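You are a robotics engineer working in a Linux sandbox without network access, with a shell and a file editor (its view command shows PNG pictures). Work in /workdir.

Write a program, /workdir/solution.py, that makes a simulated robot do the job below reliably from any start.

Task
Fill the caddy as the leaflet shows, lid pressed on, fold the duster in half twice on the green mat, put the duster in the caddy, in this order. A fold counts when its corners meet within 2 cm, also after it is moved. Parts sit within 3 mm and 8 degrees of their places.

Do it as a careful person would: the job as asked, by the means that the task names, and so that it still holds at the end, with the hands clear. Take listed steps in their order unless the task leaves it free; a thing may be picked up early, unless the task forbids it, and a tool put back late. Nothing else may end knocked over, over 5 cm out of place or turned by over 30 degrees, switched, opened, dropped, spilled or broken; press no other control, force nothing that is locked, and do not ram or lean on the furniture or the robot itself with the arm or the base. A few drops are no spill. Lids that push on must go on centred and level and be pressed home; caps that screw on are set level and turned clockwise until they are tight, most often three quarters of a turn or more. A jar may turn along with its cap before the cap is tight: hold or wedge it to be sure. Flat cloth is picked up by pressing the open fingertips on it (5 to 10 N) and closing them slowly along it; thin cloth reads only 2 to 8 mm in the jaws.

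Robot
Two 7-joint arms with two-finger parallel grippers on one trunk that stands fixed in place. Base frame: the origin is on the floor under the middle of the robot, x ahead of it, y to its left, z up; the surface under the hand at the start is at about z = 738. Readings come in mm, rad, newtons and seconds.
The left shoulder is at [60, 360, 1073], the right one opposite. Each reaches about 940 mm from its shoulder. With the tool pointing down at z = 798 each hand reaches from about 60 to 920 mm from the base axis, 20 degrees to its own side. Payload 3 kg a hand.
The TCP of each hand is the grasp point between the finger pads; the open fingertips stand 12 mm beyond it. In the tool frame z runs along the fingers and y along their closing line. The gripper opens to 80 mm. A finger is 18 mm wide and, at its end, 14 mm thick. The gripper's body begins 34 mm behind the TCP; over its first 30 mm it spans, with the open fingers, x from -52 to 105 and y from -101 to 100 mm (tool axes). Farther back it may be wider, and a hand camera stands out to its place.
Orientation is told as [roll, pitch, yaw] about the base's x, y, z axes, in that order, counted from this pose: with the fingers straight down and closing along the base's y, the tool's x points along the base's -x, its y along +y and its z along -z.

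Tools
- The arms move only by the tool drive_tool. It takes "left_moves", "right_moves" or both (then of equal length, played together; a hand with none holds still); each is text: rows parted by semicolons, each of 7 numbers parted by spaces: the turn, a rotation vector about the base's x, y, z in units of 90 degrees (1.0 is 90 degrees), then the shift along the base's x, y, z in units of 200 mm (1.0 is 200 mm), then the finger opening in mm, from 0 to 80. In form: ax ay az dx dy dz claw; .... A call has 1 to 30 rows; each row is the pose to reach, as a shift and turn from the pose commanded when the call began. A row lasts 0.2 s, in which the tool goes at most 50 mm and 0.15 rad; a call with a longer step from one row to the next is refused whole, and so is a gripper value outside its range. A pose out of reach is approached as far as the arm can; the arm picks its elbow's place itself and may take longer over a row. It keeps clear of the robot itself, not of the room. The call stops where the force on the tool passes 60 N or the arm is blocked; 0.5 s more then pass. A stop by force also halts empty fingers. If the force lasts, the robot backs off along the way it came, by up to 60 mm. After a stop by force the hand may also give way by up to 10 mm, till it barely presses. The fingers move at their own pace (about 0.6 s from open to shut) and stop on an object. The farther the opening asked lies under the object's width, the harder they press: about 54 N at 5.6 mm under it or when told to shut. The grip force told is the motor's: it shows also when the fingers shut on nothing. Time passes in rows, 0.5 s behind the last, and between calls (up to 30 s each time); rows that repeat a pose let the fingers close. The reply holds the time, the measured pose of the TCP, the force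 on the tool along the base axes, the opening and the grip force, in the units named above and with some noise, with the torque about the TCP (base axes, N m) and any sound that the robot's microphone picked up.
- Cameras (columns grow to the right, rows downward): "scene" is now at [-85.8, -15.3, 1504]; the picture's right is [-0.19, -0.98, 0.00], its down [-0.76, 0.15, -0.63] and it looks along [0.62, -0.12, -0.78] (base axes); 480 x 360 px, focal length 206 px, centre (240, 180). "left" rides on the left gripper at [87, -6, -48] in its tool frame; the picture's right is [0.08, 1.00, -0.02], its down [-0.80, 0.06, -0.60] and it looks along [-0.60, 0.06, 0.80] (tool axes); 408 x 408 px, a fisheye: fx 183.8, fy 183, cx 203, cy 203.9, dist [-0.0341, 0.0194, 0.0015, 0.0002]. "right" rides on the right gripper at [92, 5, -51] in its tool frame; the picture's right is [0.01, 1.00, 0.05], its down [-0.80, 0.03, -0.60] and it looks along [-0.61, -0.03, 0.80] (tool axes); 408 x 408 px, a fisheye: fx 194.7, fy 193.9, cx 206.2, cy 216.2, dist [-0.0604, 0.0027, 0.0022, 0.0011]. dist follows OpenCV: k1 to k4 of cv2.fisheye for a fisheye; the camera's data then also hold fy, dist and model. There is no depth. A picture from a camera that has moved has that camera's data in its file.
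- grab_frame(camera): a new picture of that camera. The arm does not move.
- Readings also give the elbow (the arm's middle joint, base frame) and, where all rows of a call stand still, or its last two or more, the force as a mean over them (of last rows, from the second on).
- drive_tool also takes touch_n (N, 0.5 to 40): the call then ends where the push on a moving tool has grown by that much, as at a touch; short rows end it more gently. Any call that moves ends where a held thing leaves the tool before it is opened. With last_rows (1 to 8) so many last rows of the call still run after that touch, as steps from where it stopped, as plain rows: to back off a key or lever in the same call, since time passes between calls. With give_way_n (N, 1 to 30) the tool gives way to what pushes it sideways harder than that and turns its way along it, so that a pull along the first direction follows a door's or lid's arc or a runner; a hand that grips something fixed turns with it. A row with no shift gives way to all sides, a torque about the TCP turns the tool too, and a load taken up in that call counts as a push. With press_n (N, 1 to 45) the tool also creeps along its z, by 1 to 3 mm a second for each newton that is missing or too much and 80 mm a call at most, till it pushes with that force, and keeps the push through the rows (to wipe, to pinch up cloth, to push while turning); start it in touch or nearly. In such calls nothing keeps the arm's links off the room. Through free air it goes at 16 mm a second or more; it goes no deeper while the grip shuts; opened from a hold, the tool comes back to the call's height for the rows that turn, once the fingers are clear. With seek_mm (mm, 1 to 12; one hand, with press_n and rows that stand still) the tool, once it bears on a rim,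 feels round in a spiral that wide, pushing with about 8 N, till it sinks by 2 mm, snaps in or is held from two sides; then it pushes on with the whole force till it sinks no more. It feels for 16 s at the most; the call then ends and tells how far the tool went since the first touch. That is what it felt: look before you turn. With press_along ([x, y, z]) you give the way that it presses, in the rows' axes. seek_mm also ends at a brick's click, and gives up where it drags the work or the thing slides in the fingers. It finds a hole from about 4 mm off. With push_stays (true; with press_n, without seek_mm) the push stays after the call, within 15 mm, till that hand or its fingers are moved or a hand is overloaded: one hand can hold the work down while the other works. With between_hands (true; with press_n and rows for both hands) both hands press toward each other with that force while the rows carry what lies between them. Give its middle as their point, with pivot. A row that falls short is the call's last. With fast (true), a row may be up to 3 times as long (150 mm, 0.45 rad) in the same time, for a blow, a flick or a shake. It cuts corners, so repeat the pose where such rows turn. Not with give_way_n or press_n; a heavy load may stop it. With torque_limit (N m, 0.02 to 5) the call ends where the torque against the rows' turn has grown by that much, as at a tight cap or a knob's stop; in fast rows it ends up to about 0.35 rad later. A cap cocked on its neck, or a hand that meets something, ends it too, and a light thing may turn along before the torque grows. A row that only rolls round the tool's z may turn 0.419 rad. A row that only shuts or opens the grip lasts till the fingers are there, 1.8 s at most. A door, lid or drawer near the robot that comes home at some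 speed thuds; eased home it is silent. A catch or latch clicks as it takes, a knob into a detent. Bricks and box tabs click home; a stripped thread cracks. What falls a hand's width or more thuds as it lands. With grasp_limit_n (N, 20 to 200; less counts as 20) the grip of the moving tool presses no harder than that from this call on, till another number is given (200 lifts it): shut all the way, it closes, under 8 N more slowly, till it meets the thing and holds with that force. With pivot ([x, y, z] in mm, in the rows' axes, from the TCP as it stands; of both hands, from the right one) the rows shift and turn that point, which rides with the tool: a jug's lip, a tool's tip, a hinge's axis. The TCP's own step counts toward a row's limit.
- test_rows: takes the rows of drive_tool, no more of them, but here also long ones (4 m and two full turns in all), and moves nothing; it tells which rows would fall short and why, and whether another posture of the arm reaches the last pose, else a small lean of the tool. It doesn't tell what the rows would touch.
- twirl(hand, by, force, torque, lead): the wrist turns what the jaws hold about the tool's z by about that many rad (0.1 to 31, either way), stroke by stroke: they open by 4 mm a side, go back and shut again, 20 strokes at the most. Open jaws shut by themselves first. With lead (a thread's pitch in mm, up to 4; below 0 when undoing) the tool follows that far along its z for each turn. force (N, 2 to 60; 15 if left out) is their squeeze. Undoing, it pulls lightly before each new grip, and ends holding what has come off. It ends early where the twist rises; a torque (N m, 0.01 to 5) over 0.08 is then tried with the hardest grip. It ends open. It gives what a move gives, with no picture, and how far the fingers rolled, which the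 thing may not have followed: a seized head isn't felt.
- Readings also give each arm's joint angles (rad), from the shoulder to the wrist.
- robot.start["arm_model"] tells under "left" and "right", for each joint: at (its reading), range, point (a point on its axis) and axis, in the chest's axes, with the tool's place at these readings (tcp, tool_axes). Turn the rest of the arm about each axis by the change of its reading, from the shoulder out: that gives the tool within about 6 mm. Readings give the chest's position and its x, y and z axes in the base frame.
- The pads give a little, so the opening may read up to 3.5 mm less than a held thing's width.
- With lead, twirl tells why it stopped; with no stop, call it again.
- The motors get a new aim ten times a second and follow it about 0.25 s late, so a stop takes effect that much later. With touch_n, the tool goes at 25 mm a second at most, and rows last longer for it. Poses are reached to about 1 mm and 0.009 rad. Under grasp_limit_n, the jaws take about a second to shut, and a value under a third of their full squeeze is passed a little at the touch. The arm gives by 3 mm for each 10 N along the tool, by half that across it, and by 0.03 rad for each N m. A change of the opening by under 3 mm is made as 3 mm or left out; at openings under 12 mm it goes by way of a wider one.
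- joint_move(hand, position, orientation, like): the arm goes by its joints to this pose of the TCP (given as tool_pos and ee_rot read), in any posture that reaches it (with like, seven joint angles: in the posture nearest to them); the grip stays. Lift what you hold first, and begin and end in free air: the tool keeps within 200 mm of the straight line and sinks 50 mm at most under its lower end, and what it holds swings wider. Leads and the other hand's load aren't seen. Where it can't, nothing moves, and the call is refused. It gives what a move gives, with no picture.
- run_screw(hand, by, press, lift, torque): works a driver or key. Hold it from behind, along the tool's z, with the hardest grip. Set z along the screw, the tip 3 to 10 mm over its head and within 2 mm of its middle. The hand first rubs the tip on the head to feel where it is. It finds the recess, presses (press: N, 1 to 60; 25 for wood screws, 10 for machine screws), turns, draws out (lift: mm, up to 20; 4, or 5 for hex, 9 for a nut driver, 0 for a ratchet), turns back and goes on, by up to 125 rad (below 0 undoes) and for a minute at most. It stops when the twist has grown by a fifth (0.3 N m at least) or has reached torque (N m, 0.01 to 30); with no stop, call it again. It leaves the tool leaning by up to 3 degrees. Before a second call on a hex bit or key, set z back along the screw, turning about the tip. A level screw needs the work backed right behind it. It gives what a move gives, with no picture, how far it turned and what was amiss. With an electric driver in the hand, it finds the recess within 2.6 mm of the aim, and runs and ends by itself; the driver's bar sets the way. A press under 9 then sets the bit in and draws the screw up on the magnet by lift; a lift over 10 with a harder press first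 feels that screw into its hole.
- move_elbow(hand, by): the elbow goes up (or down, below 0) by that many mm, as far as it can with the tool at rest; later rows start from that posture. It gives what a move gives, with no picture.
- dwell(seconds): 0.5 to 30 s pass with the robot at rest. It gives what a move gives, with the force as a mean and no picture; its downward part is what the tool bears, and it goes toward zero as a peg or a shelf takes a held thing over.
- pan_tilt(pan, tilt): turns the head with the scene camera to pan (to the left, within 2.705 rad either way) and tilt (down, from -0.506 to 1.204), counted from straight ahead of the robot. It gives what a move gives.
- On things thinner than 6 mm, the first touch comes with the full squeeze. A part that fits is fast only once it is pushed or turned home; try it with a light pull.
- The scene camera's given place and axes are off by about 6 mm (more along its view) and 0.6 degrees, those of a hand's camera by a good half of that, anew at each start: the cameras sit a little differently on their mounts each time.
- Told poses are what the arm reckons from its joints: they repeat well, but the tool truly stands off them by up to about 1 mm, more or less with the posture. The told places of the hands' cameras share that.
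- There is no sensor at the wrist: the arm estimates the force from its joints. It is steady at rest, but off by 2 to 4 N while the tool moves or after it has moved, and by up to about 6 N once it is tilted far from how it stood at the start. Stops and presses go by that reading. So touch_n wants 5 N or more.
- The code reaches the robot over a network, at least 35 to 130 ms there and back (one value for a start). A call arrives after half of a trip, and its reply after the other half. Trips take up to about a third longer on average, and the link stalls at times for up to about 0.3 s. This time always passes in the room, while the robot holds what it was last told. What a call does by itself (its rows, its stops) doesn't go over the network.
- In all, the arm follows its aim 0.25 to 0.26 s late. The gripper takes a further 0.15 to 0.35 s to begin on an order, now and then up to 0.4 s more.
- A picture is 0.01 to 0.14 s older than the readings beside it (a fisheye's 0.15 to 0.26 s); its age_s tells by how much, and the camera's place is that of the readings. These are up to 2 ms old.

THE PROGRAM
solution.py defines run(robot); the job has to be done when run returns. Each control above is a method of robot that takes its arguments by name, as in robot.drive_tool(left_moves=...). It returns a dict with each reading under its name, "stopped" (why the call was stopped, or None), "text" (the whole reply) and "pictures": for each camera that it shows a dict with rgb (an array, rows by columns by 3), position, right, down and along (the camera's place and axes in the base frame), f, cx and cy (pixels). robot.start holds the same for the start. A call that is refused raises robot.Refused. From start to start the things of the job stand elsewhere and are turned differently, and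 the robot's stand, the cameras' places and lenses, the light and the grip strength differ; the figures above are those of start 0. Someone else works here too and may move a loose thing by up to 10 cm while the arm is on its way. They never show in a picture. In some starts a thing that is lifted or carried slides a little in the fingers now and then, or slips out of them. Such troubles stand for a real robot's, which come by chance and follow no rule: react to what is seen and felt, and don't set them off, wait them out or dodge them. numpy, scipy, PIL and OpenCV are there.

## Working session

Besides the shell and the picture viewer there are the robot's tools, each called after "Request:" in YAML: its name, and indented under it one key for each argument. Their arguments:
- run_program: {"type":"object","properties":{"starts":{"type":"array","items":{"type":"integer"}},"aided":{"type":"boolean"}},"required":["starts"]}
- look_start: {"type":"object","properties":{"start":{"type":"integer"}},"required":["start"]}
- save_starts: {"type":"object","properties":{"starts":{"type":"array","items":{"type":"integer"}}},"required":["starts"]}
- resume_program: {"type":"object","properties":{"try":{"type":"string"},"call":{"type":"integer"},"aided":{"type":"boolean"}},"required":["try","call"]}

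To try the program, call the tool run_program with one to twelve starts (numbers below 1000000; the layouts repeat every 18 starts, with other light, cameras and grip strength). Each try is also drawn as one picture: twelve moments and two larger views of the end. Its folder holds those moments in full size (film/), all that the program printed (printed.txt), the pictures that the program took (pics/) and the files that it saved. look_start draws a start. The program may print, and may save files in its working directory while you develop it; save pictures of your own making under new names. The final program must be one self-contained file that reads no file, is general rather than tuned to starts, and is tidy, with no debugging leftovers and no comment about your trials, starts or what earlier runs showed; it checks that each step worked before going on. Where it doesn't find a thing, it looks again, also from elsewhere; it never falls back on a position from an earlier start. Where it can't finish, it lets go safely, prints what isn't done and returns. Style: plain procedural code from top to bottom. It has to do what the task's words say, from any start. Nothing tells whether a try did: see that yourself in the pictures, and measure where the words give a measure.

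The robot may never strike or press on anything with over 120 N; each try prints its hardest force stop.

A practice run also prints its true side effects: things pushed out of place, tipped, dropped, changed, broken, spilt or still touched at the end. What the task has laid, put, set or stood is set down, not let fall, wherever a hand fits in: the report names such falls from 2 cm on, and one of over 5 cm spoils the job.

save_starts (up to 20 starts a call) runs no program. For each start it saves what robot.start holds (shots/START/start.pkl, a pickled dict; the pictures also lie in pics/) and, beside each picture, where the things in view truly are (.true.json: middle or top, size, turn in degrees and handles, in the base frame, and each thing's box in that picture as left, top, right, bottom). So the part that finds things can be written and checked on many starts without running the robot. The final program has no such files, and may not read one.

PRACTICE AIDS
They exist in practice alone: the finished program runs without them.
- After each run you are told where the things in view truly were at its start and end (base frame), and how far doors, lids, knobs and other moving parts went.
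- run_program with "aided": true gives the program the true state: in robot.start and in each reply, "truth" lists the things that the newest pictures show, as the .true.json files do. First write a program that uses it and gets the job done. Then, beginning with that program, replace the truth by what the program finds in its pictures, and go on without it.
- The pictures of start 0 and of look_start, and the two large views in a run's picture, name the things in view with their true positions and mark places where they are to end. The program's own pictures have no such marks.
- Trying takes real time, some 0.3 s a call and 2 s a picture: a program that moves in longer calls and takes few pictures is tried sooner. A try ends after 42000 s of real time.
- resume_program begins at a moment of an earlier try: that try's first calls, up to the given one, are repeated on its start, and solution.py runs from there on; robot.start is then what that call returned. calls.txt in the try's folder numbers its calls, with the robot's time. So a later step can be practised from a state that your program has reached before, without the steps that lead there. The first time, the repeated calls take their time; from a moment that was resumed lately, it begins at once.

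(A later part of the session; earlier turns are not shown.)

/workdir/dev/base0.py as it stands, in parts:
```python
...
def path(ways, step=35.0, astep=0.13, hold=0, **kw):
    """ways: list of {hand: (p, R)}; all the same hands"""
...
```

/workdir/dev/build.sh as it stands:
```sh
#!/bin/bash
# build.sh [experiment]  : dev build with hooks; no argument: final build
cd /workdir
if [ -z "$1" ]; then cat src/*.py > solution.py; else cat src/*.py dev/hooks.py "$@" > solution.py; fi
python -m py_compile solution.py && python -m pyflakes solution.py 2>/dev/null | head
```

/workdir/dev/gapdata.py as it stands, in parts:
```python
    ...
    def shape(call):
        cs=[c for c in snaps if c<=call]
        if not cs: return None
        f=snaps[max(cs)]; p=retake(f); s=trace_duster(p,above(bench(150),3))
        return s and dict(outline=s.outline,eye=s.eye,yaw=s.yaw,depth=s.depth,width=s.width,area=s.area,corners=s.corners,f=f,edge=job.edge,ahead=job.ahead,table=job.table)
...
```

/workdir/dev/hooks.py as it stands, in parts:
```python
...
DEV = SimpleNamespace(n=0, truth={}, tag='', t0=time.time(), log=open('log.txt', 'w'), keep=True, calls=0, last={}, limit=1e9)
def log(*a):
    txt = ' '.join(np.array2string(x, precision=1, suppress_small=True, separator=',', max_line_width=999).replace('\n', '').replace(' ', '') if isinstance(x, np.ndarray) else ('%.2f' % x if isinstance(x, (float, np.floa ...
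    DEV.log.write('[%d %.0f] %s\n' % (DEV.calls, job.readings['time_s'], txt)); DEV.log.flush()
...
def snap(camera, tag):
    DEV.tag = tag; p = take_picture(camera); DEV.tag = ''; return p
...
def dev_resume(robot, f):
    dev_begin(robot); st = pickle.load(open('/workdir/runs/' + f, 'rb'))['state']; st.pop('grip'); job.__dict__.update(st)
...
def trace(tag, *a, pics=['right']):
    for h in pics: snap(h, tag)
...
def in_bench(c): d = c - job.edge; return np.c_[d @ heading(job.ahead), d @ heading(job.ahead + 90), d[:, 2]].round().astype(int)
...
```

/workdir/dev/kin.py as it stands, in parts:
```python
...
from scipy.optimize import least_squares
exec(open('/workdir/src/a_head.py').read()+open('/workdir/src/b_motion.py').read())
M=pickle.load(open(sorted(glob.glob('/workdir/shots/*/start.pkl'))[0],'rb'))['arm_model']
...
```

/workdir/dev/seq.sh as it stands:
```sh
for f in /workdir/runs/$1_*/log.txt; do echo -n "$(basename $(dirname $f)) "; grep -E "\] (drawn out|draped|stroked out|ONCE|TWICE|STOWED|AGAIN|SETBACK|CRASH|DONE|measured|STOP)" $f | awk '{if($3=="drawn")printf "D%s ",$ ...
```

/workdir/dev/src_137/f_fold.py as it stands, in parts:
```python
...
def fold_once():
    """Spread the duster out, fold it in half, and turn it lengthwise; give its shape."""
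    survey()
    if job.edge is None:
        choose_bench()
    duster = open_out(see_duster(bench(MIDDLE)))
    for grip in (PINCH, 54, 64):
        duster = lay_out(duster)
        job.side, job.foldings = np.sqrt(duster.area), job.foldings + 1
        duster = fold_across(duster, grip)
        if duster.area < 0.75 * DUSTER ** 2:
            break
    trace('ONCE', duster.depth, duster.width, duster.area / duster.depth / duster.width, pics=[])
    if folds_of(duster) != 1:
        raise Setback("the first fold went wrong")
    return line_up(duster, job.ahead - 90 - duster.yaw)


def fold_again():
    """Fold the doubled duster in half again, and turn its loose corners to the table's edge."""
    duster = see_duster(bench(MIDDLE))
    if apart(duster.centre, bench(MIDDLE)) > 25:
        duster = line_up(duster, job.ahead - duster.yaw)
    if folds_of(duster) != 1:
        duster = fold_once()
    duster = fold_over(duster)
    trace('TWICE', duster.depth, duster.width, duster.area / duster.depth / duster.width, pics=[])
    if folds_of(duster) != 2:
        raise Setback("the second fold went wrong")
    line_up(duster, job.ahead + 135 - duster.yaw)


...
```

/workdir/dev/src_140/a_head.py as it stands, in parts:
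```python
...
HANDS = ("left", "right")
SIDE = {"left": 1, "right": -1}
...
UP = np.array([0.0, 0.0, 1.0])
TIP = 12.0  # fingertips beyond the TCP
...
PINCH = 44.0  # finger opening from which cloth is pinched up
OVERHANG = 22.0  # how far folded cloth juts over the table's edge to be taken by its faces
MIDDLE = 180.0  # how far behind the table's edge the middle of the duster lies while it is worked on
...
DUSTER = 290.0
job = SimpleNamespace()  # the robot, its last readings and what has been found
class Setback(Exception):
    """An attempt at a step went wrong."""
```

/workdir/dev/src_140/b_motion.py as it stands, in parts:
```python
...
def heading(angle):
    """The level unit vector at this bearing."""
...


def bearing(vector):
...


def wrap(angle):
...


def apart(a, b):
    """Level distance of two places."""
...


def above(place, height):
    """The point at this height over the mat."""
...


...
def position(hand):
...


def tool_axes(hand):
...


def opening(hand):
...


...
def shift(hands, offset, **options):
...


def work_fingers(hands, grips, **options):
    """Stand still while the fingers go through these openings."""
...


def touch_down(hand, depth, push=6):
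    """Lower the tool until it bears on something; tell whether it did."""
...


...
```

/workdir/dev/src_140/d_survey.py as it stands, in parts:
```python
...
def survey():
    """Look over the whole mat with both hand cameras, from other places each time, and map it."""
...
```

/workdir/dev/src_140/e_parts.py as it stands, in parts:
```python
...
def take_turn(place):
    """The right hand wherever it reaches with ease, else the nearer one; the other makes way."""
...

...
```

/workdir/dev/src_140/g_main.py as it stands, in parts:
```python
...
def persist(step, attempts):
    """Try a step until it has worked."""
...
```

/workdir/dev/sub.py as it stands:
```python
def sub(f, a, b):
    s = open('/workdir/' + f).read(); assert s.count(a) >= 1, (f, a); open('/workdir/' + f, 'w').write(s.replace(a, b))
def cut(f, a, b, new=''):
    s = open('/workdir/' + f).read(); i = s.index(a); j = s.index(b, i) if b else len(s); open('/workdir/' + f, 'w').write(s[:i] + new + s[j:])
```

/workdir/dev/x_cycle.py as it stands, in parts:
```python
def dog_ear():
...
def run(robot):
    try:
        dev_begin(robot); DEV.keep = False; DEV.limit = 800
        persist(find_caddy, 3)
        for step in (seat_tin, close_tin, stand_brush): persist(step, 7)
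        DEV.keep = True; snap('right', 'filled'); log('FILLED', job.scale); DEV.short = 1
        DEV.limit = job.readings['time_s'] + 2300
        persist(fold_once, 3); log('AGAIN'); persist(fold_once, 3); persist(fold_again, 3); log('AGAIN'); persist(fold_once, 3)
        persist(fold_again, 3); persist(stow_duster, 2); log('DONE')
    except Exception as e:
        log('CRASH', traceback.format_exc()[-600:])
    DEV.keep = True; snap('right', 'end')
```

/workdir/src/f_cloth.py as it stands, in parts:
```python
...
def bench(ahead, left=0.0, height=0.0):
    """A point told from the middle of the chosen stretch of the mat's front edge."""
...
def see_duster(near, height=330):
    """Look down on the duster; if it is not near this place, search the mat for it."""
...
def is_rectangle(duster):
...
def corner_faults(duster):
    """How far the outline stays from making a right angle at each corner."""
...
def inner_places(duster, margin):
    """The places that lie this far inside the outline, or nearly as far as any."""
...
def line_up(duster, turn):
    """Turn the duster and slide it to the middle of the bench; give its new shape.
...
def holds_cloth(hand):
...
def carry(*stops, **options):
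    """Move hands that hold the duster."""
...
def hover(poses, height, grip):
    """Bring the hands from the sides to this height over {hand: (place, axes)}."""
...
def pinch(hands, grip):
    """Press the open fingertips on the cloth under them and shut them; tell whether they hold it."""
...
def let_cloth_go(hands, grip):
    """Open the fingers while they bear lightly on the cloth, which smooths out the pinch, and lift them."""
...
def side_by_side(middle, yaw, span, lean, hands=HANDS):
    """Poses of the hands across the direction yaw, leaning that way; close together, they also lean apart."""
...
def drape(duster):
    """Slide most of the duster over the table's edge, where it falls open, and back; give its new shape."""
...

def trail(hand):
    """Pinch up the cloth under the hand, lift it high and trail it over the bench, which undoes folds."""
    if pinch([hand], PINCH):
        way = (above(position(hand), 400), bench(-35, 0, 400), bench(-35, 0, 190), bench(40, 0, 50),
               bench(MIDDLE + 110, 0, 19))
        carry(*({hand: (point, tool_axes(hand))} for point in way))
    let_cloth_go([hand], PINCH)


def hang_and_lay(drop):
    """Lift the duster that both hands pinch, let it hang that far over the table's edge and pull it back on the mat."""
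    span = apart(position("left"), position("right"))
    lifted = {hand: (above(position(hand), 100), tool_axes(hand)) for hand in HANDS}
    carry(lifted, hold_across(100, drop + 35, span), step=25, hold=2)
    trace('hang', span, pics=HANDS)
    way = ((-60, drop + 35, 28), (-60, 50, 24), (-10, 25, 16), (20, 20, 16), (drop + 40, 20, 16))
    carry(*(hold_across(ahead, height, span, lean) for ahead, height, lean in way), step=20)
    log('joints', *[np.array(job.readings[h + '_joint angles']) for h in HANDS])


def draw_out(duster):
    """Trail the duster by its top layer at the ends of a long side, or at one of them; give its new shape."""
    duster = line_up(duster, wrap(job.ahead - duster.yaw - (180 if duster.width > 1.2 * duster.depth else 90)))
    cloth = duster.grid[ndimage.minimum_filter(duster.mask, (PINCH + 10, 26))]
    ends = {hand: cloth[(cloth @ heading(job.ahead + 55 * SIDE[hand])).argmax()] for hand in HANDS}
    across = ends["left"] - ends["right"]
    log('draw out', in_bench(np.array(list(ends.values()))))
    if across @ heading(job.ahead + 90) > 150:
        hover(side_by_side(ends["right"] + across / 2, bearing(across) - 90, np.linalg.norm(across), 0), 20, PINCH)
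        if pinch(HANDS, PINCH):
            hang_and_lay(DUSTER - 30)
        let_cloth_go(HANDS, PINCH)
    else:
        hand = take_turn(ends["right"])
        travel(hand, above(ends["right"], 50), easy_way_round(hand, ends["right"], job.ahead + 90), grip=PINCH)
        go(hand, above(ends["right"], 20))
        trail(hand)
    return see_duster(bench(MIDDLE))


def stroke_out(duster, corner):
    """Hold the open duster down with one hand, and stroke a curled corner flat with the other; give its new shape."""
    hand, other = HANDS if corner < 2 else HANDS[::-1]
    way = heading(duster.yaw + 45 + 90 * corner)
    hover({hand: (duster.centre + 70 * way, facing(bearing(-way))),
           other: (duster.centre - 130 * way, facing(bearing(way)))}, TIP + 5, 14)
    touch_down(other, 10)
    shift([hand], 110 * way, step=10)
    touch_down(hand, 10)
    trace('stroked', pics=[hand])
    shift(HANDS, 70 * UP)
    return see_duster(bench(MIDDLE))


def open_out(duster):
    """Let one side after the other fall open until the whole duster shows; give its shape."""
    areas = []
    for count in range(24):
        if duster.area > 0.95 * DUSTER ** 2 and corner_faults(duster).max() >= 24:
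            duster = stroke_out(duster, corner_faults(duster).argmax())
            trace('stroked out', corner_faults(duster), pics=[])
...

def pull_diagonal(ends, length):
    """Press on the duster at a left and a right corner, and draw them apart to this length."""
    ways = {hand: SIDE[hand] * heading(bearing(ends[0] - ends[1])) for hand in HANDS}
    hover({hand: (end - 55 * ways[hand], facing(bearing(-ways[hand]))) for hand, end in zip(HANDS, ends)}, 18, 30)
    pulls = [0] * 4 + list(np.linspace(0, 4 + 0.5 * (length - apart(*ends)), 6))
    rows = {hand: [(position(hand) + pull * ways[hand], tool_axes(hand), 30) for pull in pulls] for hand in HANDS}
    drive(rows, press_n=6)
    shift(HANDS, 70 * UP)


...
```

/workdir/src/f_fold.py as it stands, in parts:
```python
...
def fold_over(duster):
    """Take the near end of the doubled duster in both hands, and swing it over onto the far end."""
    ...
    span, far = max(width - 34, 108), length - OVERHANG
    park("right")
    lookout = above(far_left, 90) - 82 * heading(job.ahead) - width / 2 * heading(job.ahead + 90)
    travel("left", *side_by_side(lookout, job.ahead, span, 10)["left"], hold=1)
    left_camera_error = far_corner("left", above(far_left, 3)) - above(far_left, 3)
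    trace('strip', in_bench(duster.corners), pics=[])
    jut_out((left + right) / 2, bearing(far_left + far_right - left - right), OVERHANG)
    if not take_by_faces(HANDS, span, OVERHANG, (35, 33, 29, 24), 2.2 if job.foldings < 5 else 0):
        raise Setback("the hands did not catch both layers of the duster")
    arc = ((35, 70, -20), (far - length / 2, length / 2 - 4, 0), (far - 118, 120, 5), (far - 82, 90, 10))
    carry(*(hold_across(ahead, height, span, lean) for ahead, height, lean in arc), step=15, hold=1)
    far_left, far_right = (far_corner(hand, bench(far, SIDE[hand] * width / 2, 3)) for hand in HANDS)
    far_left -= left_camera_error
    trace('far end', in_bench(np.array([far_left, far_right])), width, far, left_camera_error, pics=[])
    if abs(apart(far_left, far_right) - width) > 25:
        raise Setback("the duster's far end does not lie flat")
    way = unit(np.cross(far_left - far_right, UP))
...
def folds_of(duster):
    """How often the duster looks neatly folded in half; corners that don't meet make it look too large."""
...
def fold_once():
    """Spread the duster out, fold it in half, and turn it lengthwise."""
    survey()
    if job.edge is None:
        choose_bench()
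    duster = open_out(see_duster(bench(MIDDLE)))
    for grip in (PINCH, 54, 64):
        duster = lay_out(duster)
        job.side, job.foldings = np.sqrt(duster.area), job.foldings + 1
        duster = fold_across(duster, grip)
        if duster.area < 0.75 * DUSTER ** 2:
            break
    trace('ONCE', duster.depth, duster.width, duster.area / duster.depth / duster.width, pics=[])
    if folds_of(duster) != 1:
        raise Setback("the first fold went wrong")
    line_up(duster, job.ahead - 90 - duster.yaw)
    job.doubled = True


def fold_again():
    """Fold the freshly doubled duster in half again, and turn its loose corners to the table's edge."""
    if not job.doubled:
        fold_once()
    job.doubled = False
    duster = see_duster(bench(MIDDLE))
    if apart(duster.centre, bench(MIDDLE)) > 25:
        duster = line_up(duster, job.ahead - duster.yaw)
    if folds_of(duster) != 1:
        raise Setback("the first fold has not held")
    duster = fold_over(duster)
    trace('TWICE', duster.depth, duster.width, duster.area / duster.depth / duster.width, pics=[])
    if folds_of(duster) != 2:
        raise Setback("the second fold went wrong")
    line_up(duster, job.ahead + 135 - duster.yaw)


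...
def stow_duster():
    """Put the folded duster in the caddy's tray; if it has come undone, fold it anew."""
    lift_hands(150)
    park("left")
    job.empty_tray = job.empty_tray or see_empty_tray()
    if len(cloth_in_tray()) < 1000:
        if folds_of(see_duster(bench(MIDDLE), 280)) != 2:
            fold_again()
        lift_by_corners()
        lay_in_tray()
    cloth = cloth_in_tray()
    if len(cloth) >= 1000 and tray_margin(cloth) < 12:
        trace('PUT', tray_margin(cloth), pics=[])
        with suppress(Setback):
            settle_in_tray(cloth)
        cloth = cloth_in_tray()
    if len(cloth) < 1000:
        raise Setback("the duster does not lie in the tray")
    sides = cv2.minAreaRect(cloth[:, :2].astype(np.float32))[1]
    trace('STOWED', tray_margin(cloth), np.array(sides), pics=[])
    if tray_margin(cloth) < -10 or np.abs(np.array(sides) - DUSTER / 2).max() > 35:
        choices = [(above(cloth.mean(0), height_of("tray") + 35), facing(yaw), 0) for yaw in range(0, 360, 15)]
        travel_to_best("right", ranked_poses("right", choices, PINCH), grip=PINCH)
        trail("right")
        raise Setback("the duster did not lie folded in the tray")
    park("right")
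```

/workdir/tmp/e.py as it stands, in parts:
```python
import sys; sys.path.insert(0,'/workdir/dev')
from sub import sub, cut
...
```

```bash
cd /workdir && for s in 3024 3025 3027 3028; do echo $s; grep -E "AGAIN|draw out|pinched|drawn out|hang " runs/142_start$s/log.txt | sed -n '/AGAIN/,$p' | head -9 | tail -8 | cut -c1-170; done; grep -B3 SETBACK runs/142_start3027/log.txt | grep FELL | cut -c1-250 | head -3;  grep -B3 SETBACK runs/142_start3025/log.txt | grep FELL | cut -c1-250 | head -4
```

```text
3024
[414 701] draw out [[219,136,3],[227,-132,3]]
[419 714] pinched 44.00 2.70 5.40 | [[245,146,0],[233,144,1],[229,-138,2],[242,-143,0]] 0.43 [13,13,282,289,284,287]
[423 719] hang 266.23 | [[166,22,91],[109,142,271],[101,-141,282],[108,-147,269]] 0.22 [224,16,284,252,259,289]
[431 740] drawn out 0.57 | [[87,31,0],[280,141,0],[300,-143,0],[280,-147,0]] 0.51 [221,20,285,262,275,288]
[459 795] draw out [[210,133,3],[240,-133,3]]
[464 805] pinched 44.00 10.20 2.40 | [[179,129,0],[213,140,0],[242,-143,2],[227,-146,0]] 0.37 [35,15,284,278,279,286]
[467 809] hang 268.09 | [[109,153,65],[101,138,253],[99,-144,277],[89,-116,35]] 0.13 [189,244,283,272,366,335]
[475 830] drawn out 0.91 | [[77,158,0],[270,139,0],[299,-142,1],[48,-123,16]] 0.83 [194,251,282,282,373,343]
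3025
[452 748] draw out [[222,135,3],[226,-132,3]]
[457 760] pinched 44.00 2.70 7.60 | [[244,148,0],[236,144,1],[230,-146,0],[240,-144,0]] 0.42 [9,9,290,293,295,289]
[461 766] hang 267.27 | [[172,25,91],[108,142,270],[102,-147,277],[102,-145,265]] 0.23 [223,12,289,253,263,287]
[469 786] drawn out 0.56 | [[87,31,0],[279,143,0],[292,-148,0],[277,-146,0]] 0.51 [223,15,291,260,272,289]
[552 966] draw out [[244,124,3],[219,-145,3]]
[557 977] pinched 44.00 2.50 2.50 | [[85,107,0],[258,133,0],[233,-157,0],[160,-171,4]] 0.49 [175,74,292,288,303,319]
[561 982] hang 270.41 | [[105,133,37],[107,145,268],[106,-146,268],[84,-151,39]] 0.11 [231,230,291,285,362,376]
[569 1002] drawn out 0.95 | [[50,143,0],[284,146,0],[281,-147,0],[46,-148,8]] 0.87 [234,235,294,291,371,378]
3027
[403 682] draw out [[224,135,3],[226,-133,3]]
[408 695] pinched 44.00 4.10 6.40 | [[237,150,0],[225,140,1],[228,-144,1],[238,-143,0]] 0.41 [15,10,285,293,294,284]
[412 700] hang 266.11 | [[108,148,269],[102,140,281],[102,-142,277],[103,-142,264]] 0.11 [16,13,282,290,291,282]
[420 721] drawn out 0.45 | [[281,150,1],[300,142,1],[294,-141,1],[280,-141,1]] 0.39 [21,14,283,291,292,284]
[429 754] draw out [[241,105,3],[153,-129,3]]
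[434 767] pinched 44.00 7.40 7.10 | [[99,-137,1],[63,-111,1],[195,134,1],[208,127,0]] 0.35 [45,14,278,286,287,279]
[438 772] hang 249.23 | [[114,-154,187],[100,-141,190],[110,135,186],[126,133,185]] 0.16 [20,16,276,287,289,275]
[446 793] drawn out 0.45 | [[184,-151,1],[190,-139,2],[198,137,2],[189,137,1]] 0.40 [14,8,276,288,288,276]
3028
[477 864] draw out [[219,137,3],[229,-130,3]]
[482 877] pinched 44.00 5.00 6.40 | [[233,151,0],[233,147,1],[232,-143,0],[241,-139,0]] 0.43 [4,10,290,290,294,286]
[486 883] hang 264.90 | [[109,143,264],[111,143,270],[101,-146,279],[107,-142,268]] 0.11 [6,13,289,285,290,285]
[494 904] drawn out 0.43 | [[279,146,2],[286,140,0],[290,-146,0],[278,-140,0]] 0.41 [10,14,286,287,292,281]
[503 927] draw out [[201,131,3],[222,-130,3]]
[508 940] pinched 44.00 8.30 8.60 | [[180,-147,1],[172,-142,0],[139,144,0],[154,138,0]] 0.34 [9,16,288,287,294,281]
[512 946] hang 260.10 | [[113,-150,184],[102,-142,186],[110,146,187],[113,140,178]] 0.11 [14,11,289,290,296,282]
[520 967] drawn out 0.44 | [[193,-148,0],[197,-140,2],[203,149,2],[193,143,0]] 0.40 [9,12,289,291,297,283]
[563 1125] FELL arrive<hover<stroke_out [0.6,0.4,-0.1,2.2,0.1,0.5,-0.2] [0.5,1.1,0.,1.1,-0.,1.,-2.1]  arm can: row 13 (row 13: the arm would meet the other arm; short by 14.0 mm and 0.0 rad) right_tool_pos: [731.4, 19.3, 803.9] right_ee_rot: [0.002, 
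[564 1129] FELL arrive<hover<stroke_out [0.6,0.5,-0.1,2.2,0.1,0.5,-0.2] [0.5,1.1,0.,1.1,-0.,1.,-2.1] he arm can: row 1 (row 1: the arm would meet the other arm; short by 11.0 mm and 0.0 rad) right_tool_pos: [729.6, 20.4, 803.3] right_ee_rot: [-0.002,
[566 1131] FELL empty_hands<persist [0.6,0.3,-0.2,2.2,0.1,0.7,-0.1] [0.5,1.1,0.,1.1,-0.,1.,-2.1] he arm can: row 3 (row 3: the arm would meet the other arm; short by 13.0 mm and 0.0 rad) right_tool_pos: [729.8, 20.6, 804.0] right_ee_rot: [0.0, 0.005,
[300 454] FELL arrive<hover<stroke_out [0.6,0.3,0.2,2.4,-0.2,0.4,0.8] [0.1,0.7,0.5,1.9,-0.5,0.7,-2.1]  arm can: row 28 (row 28: the arm would meet the other arm; short by 17.0 mm and 0.0 rad) right_tool_pos: [587.4, -37.6, 799.5] right_ee_rot: [0.003
[301 461] FELL arrive<hover<stroke_out [0.6,0.3,0.2,2.4,-0.2,0.4,0.9] [0.1,0.7,0.5,1.9,-0.5,0.7,-2.1] he arm can: row 1 (row 1: the arm would meet the other arm; short by 15.0 mm and 0.0 rad) right_tool_pos: [587.8, -36.3, 799.5] right_ee_rot: [0.002
[1177 2132] FELL arrive<take_by_faces<fold_over [-0.3,0.5,0.8,2.4,-0.8,0.3,-0.2] [2.,1.1,-1.4,2.3,1.6,1.1,-2.1] he arm can: row 2 (row 2: the arm would meet the other arm; short by 9.0 mm and 0.017 rad) right_tool_pos: [473.6, -65.1, 835.9] right_ee_
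[1178 2134] FELL arrive<take_by_faces<fold_over [-0.1,0.4,0.6,2.5,-1.,0.2,0.] [2.1,1.1,-1.3,2.4,1.8,1.,-2.2] he arm can: row 3 (row 3: the arm would meet the other arm; short by 11.0 mm and 0.035 rad) right_tool_pos: [442.9, -68.9, 807.7] right_ee_ro
```

```bash
cd /workdir && cat > dev/x_pinch.py <<'E'
import glob
def run(robot):
    s = os.getcwd().split('start')[-1]
    try:
        dev_resume(robot, sorted(glob.glob(f'/workdir/runs/*_start{s}/snap*filled.pkl'))[-1][14:]); DEV.limit = job.readings['time_s'] + 1500; DEV.keep = False
        persist(fold_once, 2)
        d = see_duster(bench(MIDDLE)); d = line_up(d, wrap(job.ahead - d.yaw - 90))
        for grip, push in ((14, 3), (14, 6), (14, 10), (22, 3), (22, 6), (22, 10), (32, 3), (32, 6), (44, 2), (44, 4), (44, 6)):
            c = d.corners; poses = side_by_side((c[0] + c[3]) / 2 - 30 * heading(job.ahead), job.ahead, apart(c[0], c[3]) - 36, 0)
            hover(poses, 19, grip)
            work_fingers(HANDS, [grip] * 5 + [0] * 6, press_n=push, grasp_limit_n=45)
            o = [opening(h) for h in HANDS]; z = [position(h)[2] - job.table for h in HANDS]
            shift(HANDS, 22 * UP, step=6, hold=1)
            trace('PIN', grip, push, np.array(o), np.array([opening(h) for h in HANDS]), np.array(z))
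            shift(HANDS, -20 * UP, step=6)
            let_cloth_go(HANDS, 50)
            d = see_duster(bench(MIDDLE))
    except Exception as e:
        log('CRASH', traceback.format_exc()[-400:])
    DEV.keep = True; snap('right', 'end')
E
dev/build.sh dev/x_pinch.py; grep -h FILLED runs/142_start30*/log.txt
```

```text
[226 350] FILLED 1.00
[220 305] FILLED 1.00
[215 294] FILLED 1.11
[210 300] FILLED 1.07
```

Request:
resume_program:
  try: "136_start3024"
  call: 227
  aided: true

```text
start 3024: the program ran to its end; ended at 977 s after 337 calls; force stops 0; side effects: none; picture: runs/143_start3024/film.png
truly, at the start (base frame, mm): wax tin middle [774.0, 75.0, 757.0], turned 113.0 degrees; wax brush middle [653.0, 184.0, 747.0], turned 169.0 degrees; tin lid middle [744.0, 258.0, 743.0], turned 63.0 degrees; duster middle [500.0, 203.0, 754.0], its own corners [[593.0, 241.0, 739.0], [589.0, 159.0, 752.0], [394.0, 193.0, 738.0], [473.0, 301.0, 738.0]], 27% lying open; green mat top [699.0, -129.0, 738.0], turned -92.0 degrees; caddy top [583.0, -429.0, 743.0], turned -85.0 degrees; waxing caddy leaflet middle [848.0, -241.0, 865.0], turned -85.0 degrees; caddy middle [548.0, -432.0, 752.0], turned -85.0 degrees
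truly, at the end (base frame, mm): wax tin middle [439.0, -397.0, 769.0], turned 115.0 degrees; wax brush middle [447.0, -495.0, 800.0], turned 14.0 degrees; tin lid middle [439.0, -397.0, 787.0], turned 65.0 degrees; duster middle [531.0, 44.0, 741.0], its own corners [[656.0, 141.0, 740.0], [661.0, 123.0, 738.0], [517.0, -115.0, 739.0], [513.0, -116.0, 738.0]], 48% lying open; green mat top [699.0, -129.0, 738.0], turned -92.0 degrees; caddy top [582.0, -429.0, 743.0], turned -85.0 degrees; waxing caddy leaflet middle [848.0, -241.0, 865.0], turned -85.0 degrees
```

```bash
cd /workdir && grep -E "PIN|CRASH|SETB|Error" runs/143_start3024/log.txt | cut -c1-170
```

```text
[205 724] PIN 14 3 [0.,1.] [0.,0.7] [20.9,14.8] | [[247,148,1],[247,147,3],[251,-143,1],[247,-146,0]] 0.50 [2,5,290,294,291,293]
[221 757] PIN 14 6 [0.,0.] [0.,0.] [13.8,14.7] | [[250,146,1],[250,145,2],[242,-146,1],[238,-149,0]] 0.49 [1,5,291,295,292,294]
[233 778] PIN 14 10 [0.,0.] [0.,0.] [13.3,14.3] | [[252,144,0],[253,144,2],[236,-146,1],[234,-149,0]] 0.49 [2,4,291,294,291,294]
[245 801] PIN 22 3 [0.,0.] [0.,0.] [13.7,14.7] | [[258,144,1],[259,145,3],[230,-147,1],[229,-150,0]] 0.49 [2,3,293,296,293,296]
[257 823] PIN 22 6 [0.,0.] [0.,0.] [13.7,14.7] | [[272,140,1],[273,140,3],[225,-146,1],[223,-150,0]] 0.49 [2,5,291,295,290,295]
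[269 846] PIN 22 10 [0.,0.] [0.,0.] [13.3,14.5] | [[268,140,1],[268,140,3],[213,-147,2],[209,-150,0]] 0.49 [2,5,292,296,292,296]
[281 868] PIN 32 3 [0.,0.] [0.,0.] [16.,14.7] | [[289,126,2],[291,125,3],[187,-146,1],[182,-150,0]] 0.50 [2,6,291,296,291,296]
[293 891] PIN 32 6 [0.,0.] [0.,0.] [13.4,11.8] | [[281,129,1],[282,129,3],[173,-143,2],[170,-146,0]] 0.48 [2,5,292,296,292,297]
[305 912] PIN 44 2 [0.,0.] [0.,0.] [13.1,11.8] | [[297,119,1],[299,118,2],[168,-141,1],[164,-143,0]] 0.49 [2,5,291,294,291,294]
[317 938] PIN 44 4 [0.,0.] [0.,0.] [13.7,11.7] | [[298,119,1],[301,117,2],[167,-142,1],[162,-143,0]] 0.49 [3,5,292,296,292,295]
[329 965] PIN 44 6 [2.7,0.] [2.7,0.] [13.4,11.8] | [[277,138,2],[277,122,2],[168,-131,1],[164,-132,0]] 0.45 [16,4,276,293,290,279]
```

```bash
cd /workdir && python - <<'E'
import sys; sys.path.insert(0,'/workdir/dev')
from sub import sub
sub('dev/x_pinch.py','((14, 3), (14, 6), (14, 10), (22, 3), (22, 6), (22, 10), (32, 3), (32, 6), (44, 2), (44, 4), (44, 6))','((26, 10), (30, 10), (34, 10), (38, 10), (44, 3), (44, 4.5), (44, 6), (44, 7.5), (54, 3), (54, 4.5), (54, 6), (26, 15), (32, 15), (44, 10))')
sub('dev/x_pinch.py','- 30 * heading(job.ahead), job.ahead, apart(c[0], c[3]) - 36','- (grip / 2 + 16) * heading(d.yaw), d.yaw, apart(c[0], c[3]) - 50')
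sub('dev/x_pinch.py','let_cloth_go(HANDS, 50)','let_cloth_go(HANDS, grip + 4)')
sub('dev/x_pinch.py','''            d = see_duster(bench(MIDDLE))
''','''            d = see_duster(bench(MIDDLE))
            if abs(d.yaw - job.ahead) > 8: d = line_up(d, job.ahead - d.yaw)
''')
E
dev/build.sh dev/x_pinch.py
```

```text
(no output)
```

Request:
resume_program:
  try: "136_start3024"
  call: 227
  aided: true

```text
start 3024: the program ran to its end; ended at 1076 s after 365 calls; force stops 0; side effects: none; picture: runs/144_start3024/film.png
truly, at the start (base frame, mm): wax tin middle [774.0, 75.0, 757.0], turned 113.0 degrees; wax brush middle [653.0, 184.0, 747.0], turned 169.0 degrees; tin lid middle [744.0, 258.0, 743.0], turned 63.0 degrees; duster middle [500.0, 203.0, 754.0], its own corners [[593.0, 241.0, 739.0], [589.0, 159.0, 752.0], [394.0, 193.0, 738.0], [473.0, 301.0, 738.0]], 27% lying open; green mat top [699.0, -129.0, 738.0], turned -92.0 degrees; caddy top [583.0, -429.0, 743.0], turned -85.0 degrees; waxing caddy leaflet middle [848.0, -241.0, 865.0], turned -85.0 degrees; caddy middle [548.0, -432.0, 752.0], turned -85.0 degrees
truly, at the end (base frame, mm): wax tin middle [439.0, -397.0, 769.0], turned 115.0 degrees; wax brush middle [447.0, -495.0, 800.0], turned 14.0 degrees; tin lid middle [439.0, -397.0, 787.0], turned 65.0 degrees; duster middle [552.0, 19.0, 742.0], its own corners [[639.0, 156.0, 741.0], [629.0, 157.0, 743.0], [596.0, -132.0, 741.0], [607.0, -133.0, 738.0]], 49% lying open; green mat top [699.0, -129.0, 738.0], turned -92.0 degrees; caddy top [582.0, -429.0, 743.0], turned -85.0 degrees; waxing caddy leaflet middle [848.0, -241.0, 865.0], turned -85.0 degrees
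```

Request:
resume_program:
  try: "142_start3028"
  call: 210
  aided: true

```text
start 3028: the program ran to its end; ended at 1202 s after 405 calls; force stops 0; side effects: none; picture: runs/145_start3028/film.png
truly, at the start (base frame, mm): wax tin middle [678.0, -187.0, 757.0], turned 179.0 degrees; wax brush middle [609.0, 47.0, 746.0], turned 157.0 degrees; tin lid middle [693.0, -3.0, 742.0], turned -31.0 degrees; duster middle [422.0, -33.0, 752.0], its own corners [[473.0, 18.0, 737.0], [527.0, -35.0, 750.0], [360.0, -32.0, 737.0], [348.0, 37.0, 737.0]], 25% lying open; green mat top [592.0, -269.0, 736.0], turned -104.0 degrees; caddy top [427.0, -528.0, 742.0], turned -84.0 degrees; caddy middle [389.0, -532.0, 752.0], turned -84.0 degrees; ladder rung middle [375.0, -767.0, 836.0], turned -104.0 degrees; ladder rung middle [320.0, -753.0, 836.0], turned -104.0 degrees; ladder rung middle [265.0, -740.0, 836.0], turned -104.0 degrees; waxing caddy leaflet middle [817.0, -337.0, 863.0], turned -104.0 degrees
truly, at the end (base frame, mm): wax tin middle [274.0, -497.0, 770.0], turned -177.0 degrees; tin lid middle [274.0, -497.0, 789.0], turned -54.0 degrees; duster middle [497.0, 12.0, 739.0], its own corners [[611.0, 119.0, 737.0], [584.0, 119.0, 746.0], [491.0, -148.0, 743.0], [524.0, -139.0, 743.0]], 48% lying open; green mat top [592.0, -269.0, 736.0], turned -104.0 degrees; caddy top [428.0, -529.0, 742.0], turned -84.0 degrees; waxing caddy leaflet middle [817.0, -337.0, 863.0], turned -104.0 degrees
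```

```bash
cd /workdir && grep -hE "PIN|CRASH|SETB|Error" runs/14[45]_start*/log.txt | sed 's/|.* \[/| [/' | cut -c1-170
```

```text
[193 705] PIN 26 10 [0.,0.] [0.,0.] [13.5,14.4] | [2,5,285,290,287,288]
[205 732] PIN 30 10 [2.7,2.4] [2.7,2.] [13.8,14.5] | [20,22,285,285,286,285]
[217 759] PIN 34 10 [2.,2.4] [2.,2.4] [13.4,14.5] | [15,31,277,285,284,279]
[229 781] PIN 38 10 [2.7,2.] [2.4,2.] [13.4,14.1] | [22,24,267,279,275,274]
[241 805] PIN 44 3 [0.,0.] [0.,0.] [18.8,14.8] | [8,11,280,284,281,283]
[253 829] PIN 44 4.50 [0.,3.7] [0.,3.7] [13.6,14.7] | [7,16,281,287,283,285]
[265 856] PIN 44 6 [3.7,6.1] [2.4,4.1] [13.5,14.4] | [32,16,279,289,286,284]
[277 887] PIN 44 7.50 [6.5,3.1] [6.1,3.1] [13.8,14.6] | [32,18,280,293,284,290]
[289 914] PIN 54 3 [4.1,3.7] [4.1,3.7] [13.8,15.1] | [15,17,278,286,279,287]
[301 938] PIN 54 4.50 [3.7,3.7] [3.7,3.7] [14.4,14.8] | [18,18,285,292,283,295]
[313 965] PIN 54 6 [8.5,3.7] [8.5,3.7] [13.8,14.4] | [14,17,287,291,284,295]
[333 1011] PIN 26 15 [0.,7.1] [0.,1.7] [13.3,14.3] | [4,29,285,287,285,287]
[345 1039] PIN 32 15 [3.7,4.1] [2.,2.] [13.4,14.1] | [19,38,270,287,277,283]
[357 1063] PIN 44 10 [3.7,3.4] [3.7,3.4] [13.9,14.6] | [15,15,291,286,289,288]
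[241 830] PIN 26 10 [0.,0.] [0.,0.] [14.3,14.4] | [5,4,282,284,287,279]
[253 858] PIN 30 10 [1.2,2.8] [1.2,2.6] [14.1,14.2] | [15,22,283,283,288,279]
[265 882] PIN 34 10 [2.2,2.3] [2.2,2.2] [14.2,14.2] | [20,25,282,278,289,272]
[277 910] PIN 38 10 [2.8,3.1] [2.8,2.8] [14.2,14.3] | [24,25,287,283,293,278]
[289 934] PIN 44 3 [0.,2.4] [0.,2.4] [14.5,14.8] | [8,32,288,284,293,280]
[301 965] PIN 44 4.50 [3.4,3.4] [3.4,3.2] [14.5,14.5] | [21,14,274,278,281,272]
[313 993] PIN 44 6 [3.4,3.4] [3.4,3.2] [14.7,14.4] | [15,45,276,273,284,267]
[325 1022] PIN 44 7.50 [4.2,8.6] [4.2,3.4] [14.1,14.7] | [15,37,283,288,290,282]
[337 1048] PIN 54 3 [8.6,3.4] [8.6,3.4] [14.4,14.4] | [29,32,285,282,290,279]
[349 1074] PIN 54 4.50 [3.8,3.4] [3.8,3.4] [14.4,14.2] | [12,45,278,289,289,279]
[361 1108] PIN 54 6 [4.2,4.3] [4.2,4.2] [14.1,14.1] | [19,38,278,290,291,278]
[373 1132] PIN 26 15 [1.8,5.8] [1.8,1.9] [14.,16.3] | [53,46,274,279,289,272]
[385 1157] PIN 32 15 [2.2,1.8] [2.2,1.8] [13.9,13.7] | [33,52,277,271,291,262]
[397 1184] PIN 44 10 [3.1,8.] [3.1,7.1] [13.9,13.9] | [39,49,275,262,290,253]
```

```bash
cd /workdir && cat > tmp/e.py <<'E'
import sys; sys.path.insert(0,'/workdir/dev')
from sub import sub, cut
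sub('src/a_head.py', '''OVERHANG = 22.0''', '''FINE_PINCH = 34.0  # and one that takes only its top layer
OVERHANG = 22.0''')
cut('src/f_cloth.py', 'def trail(hand):', 'def hang_and_lay', '''def trail(hand):
    """Lift the duster that one hand pinches and trail it over the bench, which undoes folds."""
    way = (above(position(hand), 400), bench(-35, 0, 400), bench(-35, 0, 190), bench(40, 0, 50),
           bench(MIDDLE + 110, 0, 19))
    carry(*({hand: (point, tool_axes(hand))} for point in way))


''')
sub('src/f_fold.py', '''        trail("right")
''', '''        if pinch(["right"], PINCH):
            trail("right")
        let_cloth_go(["right"], PINCH)
''')
cut('src/f_cloth.py', 'def draw_out(duster):', 'def pull_diagonal', '''def draw_out(duster):
    """Trail the duster by its top layer at the ends of a long side, or at one of them; give its new shape."""
    duster = line_up(duster, wrap(job.ahead - duster.yaw - (180 if duster.width > 1.2 * duster.depth else 90)))
    cloth = inner_places(duster, 22)
    left, right = (cloth[(cloth @ heading(job.ahead + 55 * SIDE[hand])).argmax()] for hand in HANDS)
    log('draw out', in_bench(np.array([left, right])))
    if (left - right) @ heading(job.ahead + 90) > 160:
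        poses = side_by_side((left + right) / 2, bearing(left - right) - 90, apart(left, right), 0)
    else:
        poses = side_by_side(left, job.ahead, 0, 0, [take_turn(left)])
    hover(poses, 22, FINE_PINCH)
    for grip in (FINE_PINCH, 39, PINCH):
        if pinch([hand for hand in poses if not holds_cloth(hand)], grip):
            if len(poses) == 2:
                hang_and_lay(DUSTER - 25)
            else:
                trail(*poses)
            break
    let_cloth_go(poses, PINCH)
    return see_duster(bench(MIDDLE))


def stroke_out(duster, corner):
    """Hold the open duster down with one hand, and stroke a curled corner flat with the other; give its new shape."""
    duster = line_up(duster, wrap(job.ahead + 225 - 90 * corner - duster.yaw))
    hover(side_by_side(duster.centre + 30 * heading(job.ahead + 90), job.ahead, 200, 0), TIP + 5, 14)
    touch_down("left", 10)
    shift(["right"], 115 * heading(job.ahead - 90), step=10)
    touch_down("right", 10)
    trace('stroked')
    shift(HANDS, 70 * UP)
    return see_duster(bench(MIDDLE))


def open_out(duster):
    """Let one side after the other fall open until the whole duster shows; give its shape."""
    shown = []  # how much of it lay open before each fall
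    for _ in range(24):
        share = duster.area / DUSTER ** 2
        if shown and share > 0.95 and corner_faults(duster).max() < 24 and abs(duster.depth - duster.width) < 25:
            return duster
        stuck = len(shown) > 3 and share < 1.1 * shown[-4]
        if stuck and min(shown[-4:]) > 0.95:
            duster, shown = stroke_out(duster, corner_faults(duster).argmax()), []
            trace('stroked out', corner_faults(duster), pics=[])
        elif (stuck and share < 0.75) or (is_rectangle(duster) and share < 0.6):
            duster, shown = draw_out(duster), []
            trace('drawn out', round(duster.area / DUSTER ** 2, 2), pics=[])
        else:
            askew = duster.yaw - job.ahead if share > 0.6 else 0
            duster = drape(line_up(duster, wrap((90 if len(shown) % 2 else 180) - askew)))
            shown.append(share)
            trace('draped', round(duster.area / DUSTER ** 2, 2), np.array([duster.depth, duster.width, corner_faults(duster).max()]).round(), pics=[])
    raise Setback("the duster did not fall open")


''')
sub('src/f_fold.py', '''        raise Setback("the hands did not catch both''', '''        job.doubled = False
        raise Setback("the hands did not catch both''')
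cut('src/f_fold.py', '''    """Fold the freshly doubled''', '''    duster = fold_over(duster)''', '''    """Fold the doubled duster in half again, and turn its loose corners to the table's edge."""
    duster = see_duster(bench(MIDDLE))
    if apart(duster.centre, bench(MIDDLE)) > 25:
        duster = line_up(duster, job.ahead - duster.yaw)
    if not job.doubled or folds_of(duster) != 1:
        duster = fold_once()
''')
sub('src/f_fold.py', '''    line_up(duster, job.ahead - 90 - duster.yaw)
    job.doubled = True
''', '''    job.doubled = True
    return line_up(duster, job.ahead - 90 - duster.yaw)
''')
sub('src/f_fold.py', '''and turn it lengthwise."""
    survey()''', '''and turn it lengthwise; give its shape."""
    job.doubled = False
    survey()''')
sub('dev/x_cycle.py', '''        persist(fold_again, 3); persist(stow_duster, 2); log('DONE')''', '''        d = open_out(see_duster(bench(MIDDLE))); dog_ear(); d = see_duster(bench(MIDDLE)); trace('EAR', corner_faults(d), pics=[])
        d = stroke_out(d, corner_faults(d).argmax()); trace('stroked out', corner_faults(d), pics=[]); log('DONE')''')
E
python tmp/e.py; dev/build.sh dev/x_cycle.py
```

```text
(no output)
```

Request:
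run_program:
  starts: [3024,3025,3027,3028]
  aided: true

```text
start 3024: the program ran to its end; ended at 2128 s after 1187 calls; force stops 0; side effects: none; picture: runs/146_start3024/film.png
truly, at the start (base frame, mm): wax tin middle [774.0, 75.0, 757.0], turned 113.0 degrees; wax brush middle [653.0, 184.0, 747.0], turned 169.0 degrees; tin lid middle [744.0, 258.0, 743.0], turned 63.0 degrees; duster middle [500.0, 203.0, 754.0], its own corners [[593.0, 241.0, 739.0], [589.0, 159.0, 752.0], [394.0, 193.0, 738.0], [473.0, 301.0, 738.0]], 27% lying open; green mat top [699.0, -129.0, 738.0], turned -92.0 degrees; caddy top [583.0, -429.0, 743.0], turned -85.0 degrees; waxing caddy leaflet middle [848.0, -241.0, 865.0], turned -85.0 degrees; caddy middle [548.0, -432.0, 752.0], turned -85.0 degrees
truly, at the end (base frame, mm): wax tin middle [439.0, -400.0, 769.0], turned 108.0 degrees; wax brush middle [448.0, -496.0, 800.0], turned 19.0 degrees; tin lid middle [439.0, -400.0, 787.0], turned 61.0 degrees; duster middle [531.0, 14.0, 740.0], its own corners [[533.0, -175.0, 739.0], [731.0, 17.0, 748.0], [525.0, 214.0, 747.0], [335.0, 9.0, 741.0]], 94% lying open; green mat top [699.0, -129.0, 738.0], turned -92.0 degrees; caddy top [582.0, -429.0, 743.0], turned -84.0 degrees; waxing caddy leaflet middle [850.0, -241.0, 865.0], turned -85.0 degrees
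Attempt 1 to close tin failed: stopped in row 19 (left hand): the held thing left the tool; the commanded pose is now the measured one.
Attempt 1 to fold again failed: a hand did not get to its place.
Attempt 2 to fold again failed: a hand did not get to its place.

start 3025: the program ran to its end; ended at 1621 s after 910 calls; force stops 0; side effects: none; picture: runs/146_start3025/film.png
truly, at the start (base frame, mm): wax tin middle [677.0, 107.0, 757.0], turned 119.0 degrees; wax brush middle [596.0, 255.0, 746.0], turned 179.0 degrees; tin lid middle [503.0, 366.0, 743.0], turned -170.0 degrees; duster middle [439.0, 126.0, 755.0], its own corners [[479.0, 187.0, 738.0], [534.0, 129.0, 741.0], [382.0, 115.0, 738.0], [344.0, 155.0, 738.0]], 24% lying open; green mat top [699.0, -45.0, 737.0], turned -82.0 degrees; caddy top [637.0, -374.0, 743.0], turned -86.0 degrees; caddy middle [603.0, -376.0, 752.0], turned -86.0 degrees; ladder rung middle [571.0, -604.0, 840.0], turned -82.0 degrees; ladder rung middle [629.0, -596.0, 840.0], turned -82.0 degrees; ladder rung middle [686.0, -587.0, 840.0], turned -82.0 degrees
truly, at the end (base frame, mm): wax tin middle [494.0, -341.0, 768.0], turned 122.0 degrees; wax brush middle [501.0, -438.0, 799.0], turned 45.0 degrees; tin lid middle [494.0, -341.0, 786.0], turned -178.0 degrees; duster middle [524.0, -23.0, 739.0], its own corners [[725.0, 12.0, 738.0], [546.0, -216.0, 738.0], [325.0, -60.0, 740.0], [486.0, 159.0, 738.0]], 96% lying open; green mat top [699.0, -45.0, 737.0], turned -82.0 degrees; caddy top [637.0, -375.0, 743.0], turned -86.0 degrees; waxing caddy leaflet middle [896.0, 37.0, 864.0], turned -72.0 degrees

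start 3027: the program ran to its end; ended at 2190 s after 1148 calls; force stops 0; side effects: none; picture: runs/146_start3027/film.png
truly, at the start (base frame, mm): wax tin middle [849.0, 59.0, 763.0], turned 62.0 degrees; wax brush middle [763.0, 132.0, 752.0], turned 160.0 degrees; tin lid middle [697.0, -115.0, 748.0], turned 44.0 degrees; duster middle [610.0, 118.0, 758.0], its own corners [[712.0, 151.0, 743.0], [697.0, 80.0, 765.0], [496.0, 85.0, 743.0], [575.0, 209.0, 743.0]], 26% lying open; green mat top [758.0, -185.0, 742.0], turned -101.0 degrees; caddy top [640.0, -460.0, 748.0], turned -103.0 degrees; caddy middle [603.0, -451.0, 758.0], turned -103.0 degrees; ladder rung middle [448.0, -668.0, 839.0], turned -101.0 degrees
truly, at the end (base frame, mm): wax tin middle [503.0, -378.0, 776.0], turned 99.0 degrees; wax brush middle [478.0, -483.0, 810.0], turned -10.0 degrees; tin lid middle [503.0, -378.0, 796.0], turned 42.0 degrees; duster middle [643.0, 62.0, 744.0], its own corners [[468.0, -35.0, 747.0], [745.0, -120.0, 749.0], [810.0, 161.0, 752.0], [545.0, 238.0, 756.0]], 95% lying open; green mat top [758.0, -185.0, 742.0], turned -101.0 degrees; caddy top [642.0, -461.0, 748.0], turned -103.0 degrees
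Attempt 1 to seat tin failed: stopped in row 5 (left hand): the held thing left the tool; the commanded pose is now the measured one.
Attempt 1 to fold once failed: stopped in row 3 (right hand): the held thing left the tool; the commanded pose is now the measured one.
Attempt 2 to fold once failed: the duster does not lie flat.
Attempt 3 to fold once failed: the duster does not lie flat.

start 3028: the program ran to its end; ended at 2309 s after 1145 calls; force stops 1, the hardest at 73 N; side effects: none; picture: runs/146_start3028/film.png
truly, at the start (base frame, mm): wax tin middle [678.0, -187.0, 757.0], turned 179.0 degrees; wax brush middle [609.0, 47.0, 746.0], turned 157.0 degrees; tin lid middle [693.0, -3.0, 742.0], turned -31.0 degrees; duster middle [422.0, -33.0, 752.0], its own corners [[473.0, 18.0, 737.0], [527.0, -35.0, 750.0], [360.0, -32.0, 737.0], [348.0, 37.0, 737.0]], 25% lying open; green mat top [592.0, -269.0, 736.0], turned -104.0 degrees; caddy top [427.0, -528.0, 742.0], turned -84.0 degrees; caddy middle [389.0, -532.0, 752.0], turned -84.0 degrees; ladder rung middle [375.0, -767.0, 836.0], turned -104.0 degrees; ladder rung middle [320.0, -753.0, 836.0], turned -104.0 degrees; ladder rung middle [265.0, -740.0, 836.0], turned -104.0 degrees; waxing caddy leaflet middle [817.0, -337.0, 863.0], turned -104.0 degrees
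truly, at the end (base frame, mm): tin lid middle [272.0, -497.0, 789.0], turned -54.0 degrees; duster middle [481.0, -19.0, 738.0], its own corners [[287.0, -49.0, 737.0], [453.0, 181.0, 737.0], [672.0, 16.0, 737.0], [493.0, -154.0, 763.0]], 88% lying open; green mat top [592.0, -269.0, 736.0], turned -104.0 degrees; caddy top [427.0, -528.0, 742.0], turned -84.0 degrees; waxing caddy leaflet middle [817.0, -337.0, 863.0], turned -104.0 degrees
Attempt 1 to seat tin failed: a place is out of the right hand's reach.
```

```bash
cd /workdir && bash dev/seq.sh 146; grep -hE "EAR|stroked" runs/146_*/log.txt | cut -c1-150
```

```text
146_start3024 <[135 181] STOP arrive<travel<travel_to_best stopped in row 19 (left hand): the held thing > <[135 185] SETBACK close_tin stopped in row 19 (left hand): the held thing left the tool; t> <[173 234] STOP work_fingers<fit_in<put_round stopped in row 3 (right hand): it sank and be> 0.72 1.05 mmm ONCE[4,4,290,292,295,288] AGAIN D1.07 1.08 m ONCE[5,6,292,292,295,288] <[538 899] SETBACK fold_again a hand did not get to its place> <[598 1006] SETBACK fold_again a hand did not get to its place>  TWICE[4,8,16,18,18,17] AGAIN D0.39 0.52 0.53 0.60 0.58 0.57 D0.57 1.05 mmmmmmmmmm ONCE[292,290,18,7,296,286] D1.06 1.06 S[7.4,9.2,10.1,21.2] DONE 
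146_start3025 0.48 0.59 1.02 1.06 mm ONCE[6,3,290,293,296,287] AGAIN D1.04 1.05 mmm ONCE[3,3,291,291,294,288]  TWICE[2,3,6,5,7,4] AGAIN D0.46 0.52 0.51 0.88 1.07 mmm ONCE[297,296,2,2,297,296] D0.96 1.06 S[6.7,15.5,13.6,18.9] DONE 
146_start3027 <[76 94] STOP arrive<travel<travel_to_best stopped in row 5 (left hand): the held thing lef> <[76 96] SETBACK seat_tin stopped in row 5 (left hand): the held thing left the tool; the c> 0.51 0.61 0.72 1.07 mmm ONCE[5,4,293,297,299,292] AGAIN D1.10 1.10 mm ONCE[5,3,293,297,294,296]  TWICE[5,2,11,14,13,11] AGAIN D0.54 <[663 1261] STOP arrive<carry<hang_and_lay stopped in row 3 (right hand): the held thing le> <[663 1262] SETBACK fold_once stopped in row 3 (right hand): the held thing left the tool; > 0.64 0.70 0.71 0.70 1.04 1.06 mmmmmmm<[950 1864] SETBACK fold_once the duster does not lie flat> 1.07 mmmmmmm<[1143 2186] SETBACK fold_once the duster does not lie flat> CRASH 
146_start3028 <[98 118] SETBACK seat_tin a place is out of the right hand's reach> <[166 215] STOP work_fingers<fit_in<put_round stopped in row 3 (right hand): it sank and be> 0.42 0.68 0.96 0.99 1.04 mmmm ONCE[3,2,295,294,296,293] AGAIN D1.03 1.03 1.01 mmmmm ONCE[2,2,295,294,294,295]  TWICE[10,2,8,11,9,9] AGAIN D0.35 0.73 0.79 0.64 0.84 1.00 1.00 mmmm ONCE[3,4,297,295,298,293] <[1022 2017] STOP work_fingers<let_cloth_go<draw_out stopped in row 4 (right hand): the for> D0.60 0.76 0.95 0.98 S[8.5,9.2,10.8,31.9] DONE 
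[1167 2088] EAR [6.1,8.3,7.7,24.3] | [[317,-137,1],[328,135,10],[42,136,9],[43,-144,5]] 0.93 [272,279,286,274,388,398]
[1181 2120] stroked | [[187,-191,0],[375,11,10],[160,198,9],[-20,-16,3]] 0.94 [276,280,285,270,389,396]
[1186 2128] stroked out [7.4,9.2,10.1,21.2] | [[187,-191,1],[375,11,10],[160,198,9],[-20,-16,3]] 0.94 [276,280,285,270,389,396]
[890 1582] EAR [6.5,8.8,2.9,48.5] | [[331,138,0],[248,-79,35],[50,-156,4],[46,119,0]] 0.89 [235,275,214,286,406,285]
[904 1613] stroked | [[385,-9,0],[174,-208,0],[-21,-20,2],[171,172,0]] 0.96 [290,272,271,281,406,380]
[909 1621] stroked out [6.7,15.5,13.6,18.9] | [[385,-9,0],[174,-208,0],[-21,-20,2],[171,172,0]] 0.96 [290,272,271,281,406,380]
[1120 2258] EAR [7.7,7.,7.5,40.6] | [[39,-149,1],[41,136,1],[329,125,1],[262,-78,13]] 0.84 [285,215,288,234,399,308]
[1135 2288] stroked | [[2,-100,1],[109,163,1],[361,54,1],[215,-140,35]] 0.88 [284,245,274,220,390,322]
[1144 2308] stroked out [8.5,9.2,10.8,31.9] | [[2,-100,1],[109,163,1],[361,54,1],[227,-154,27]] 0.88 [284,248,274,233,390,338]
```

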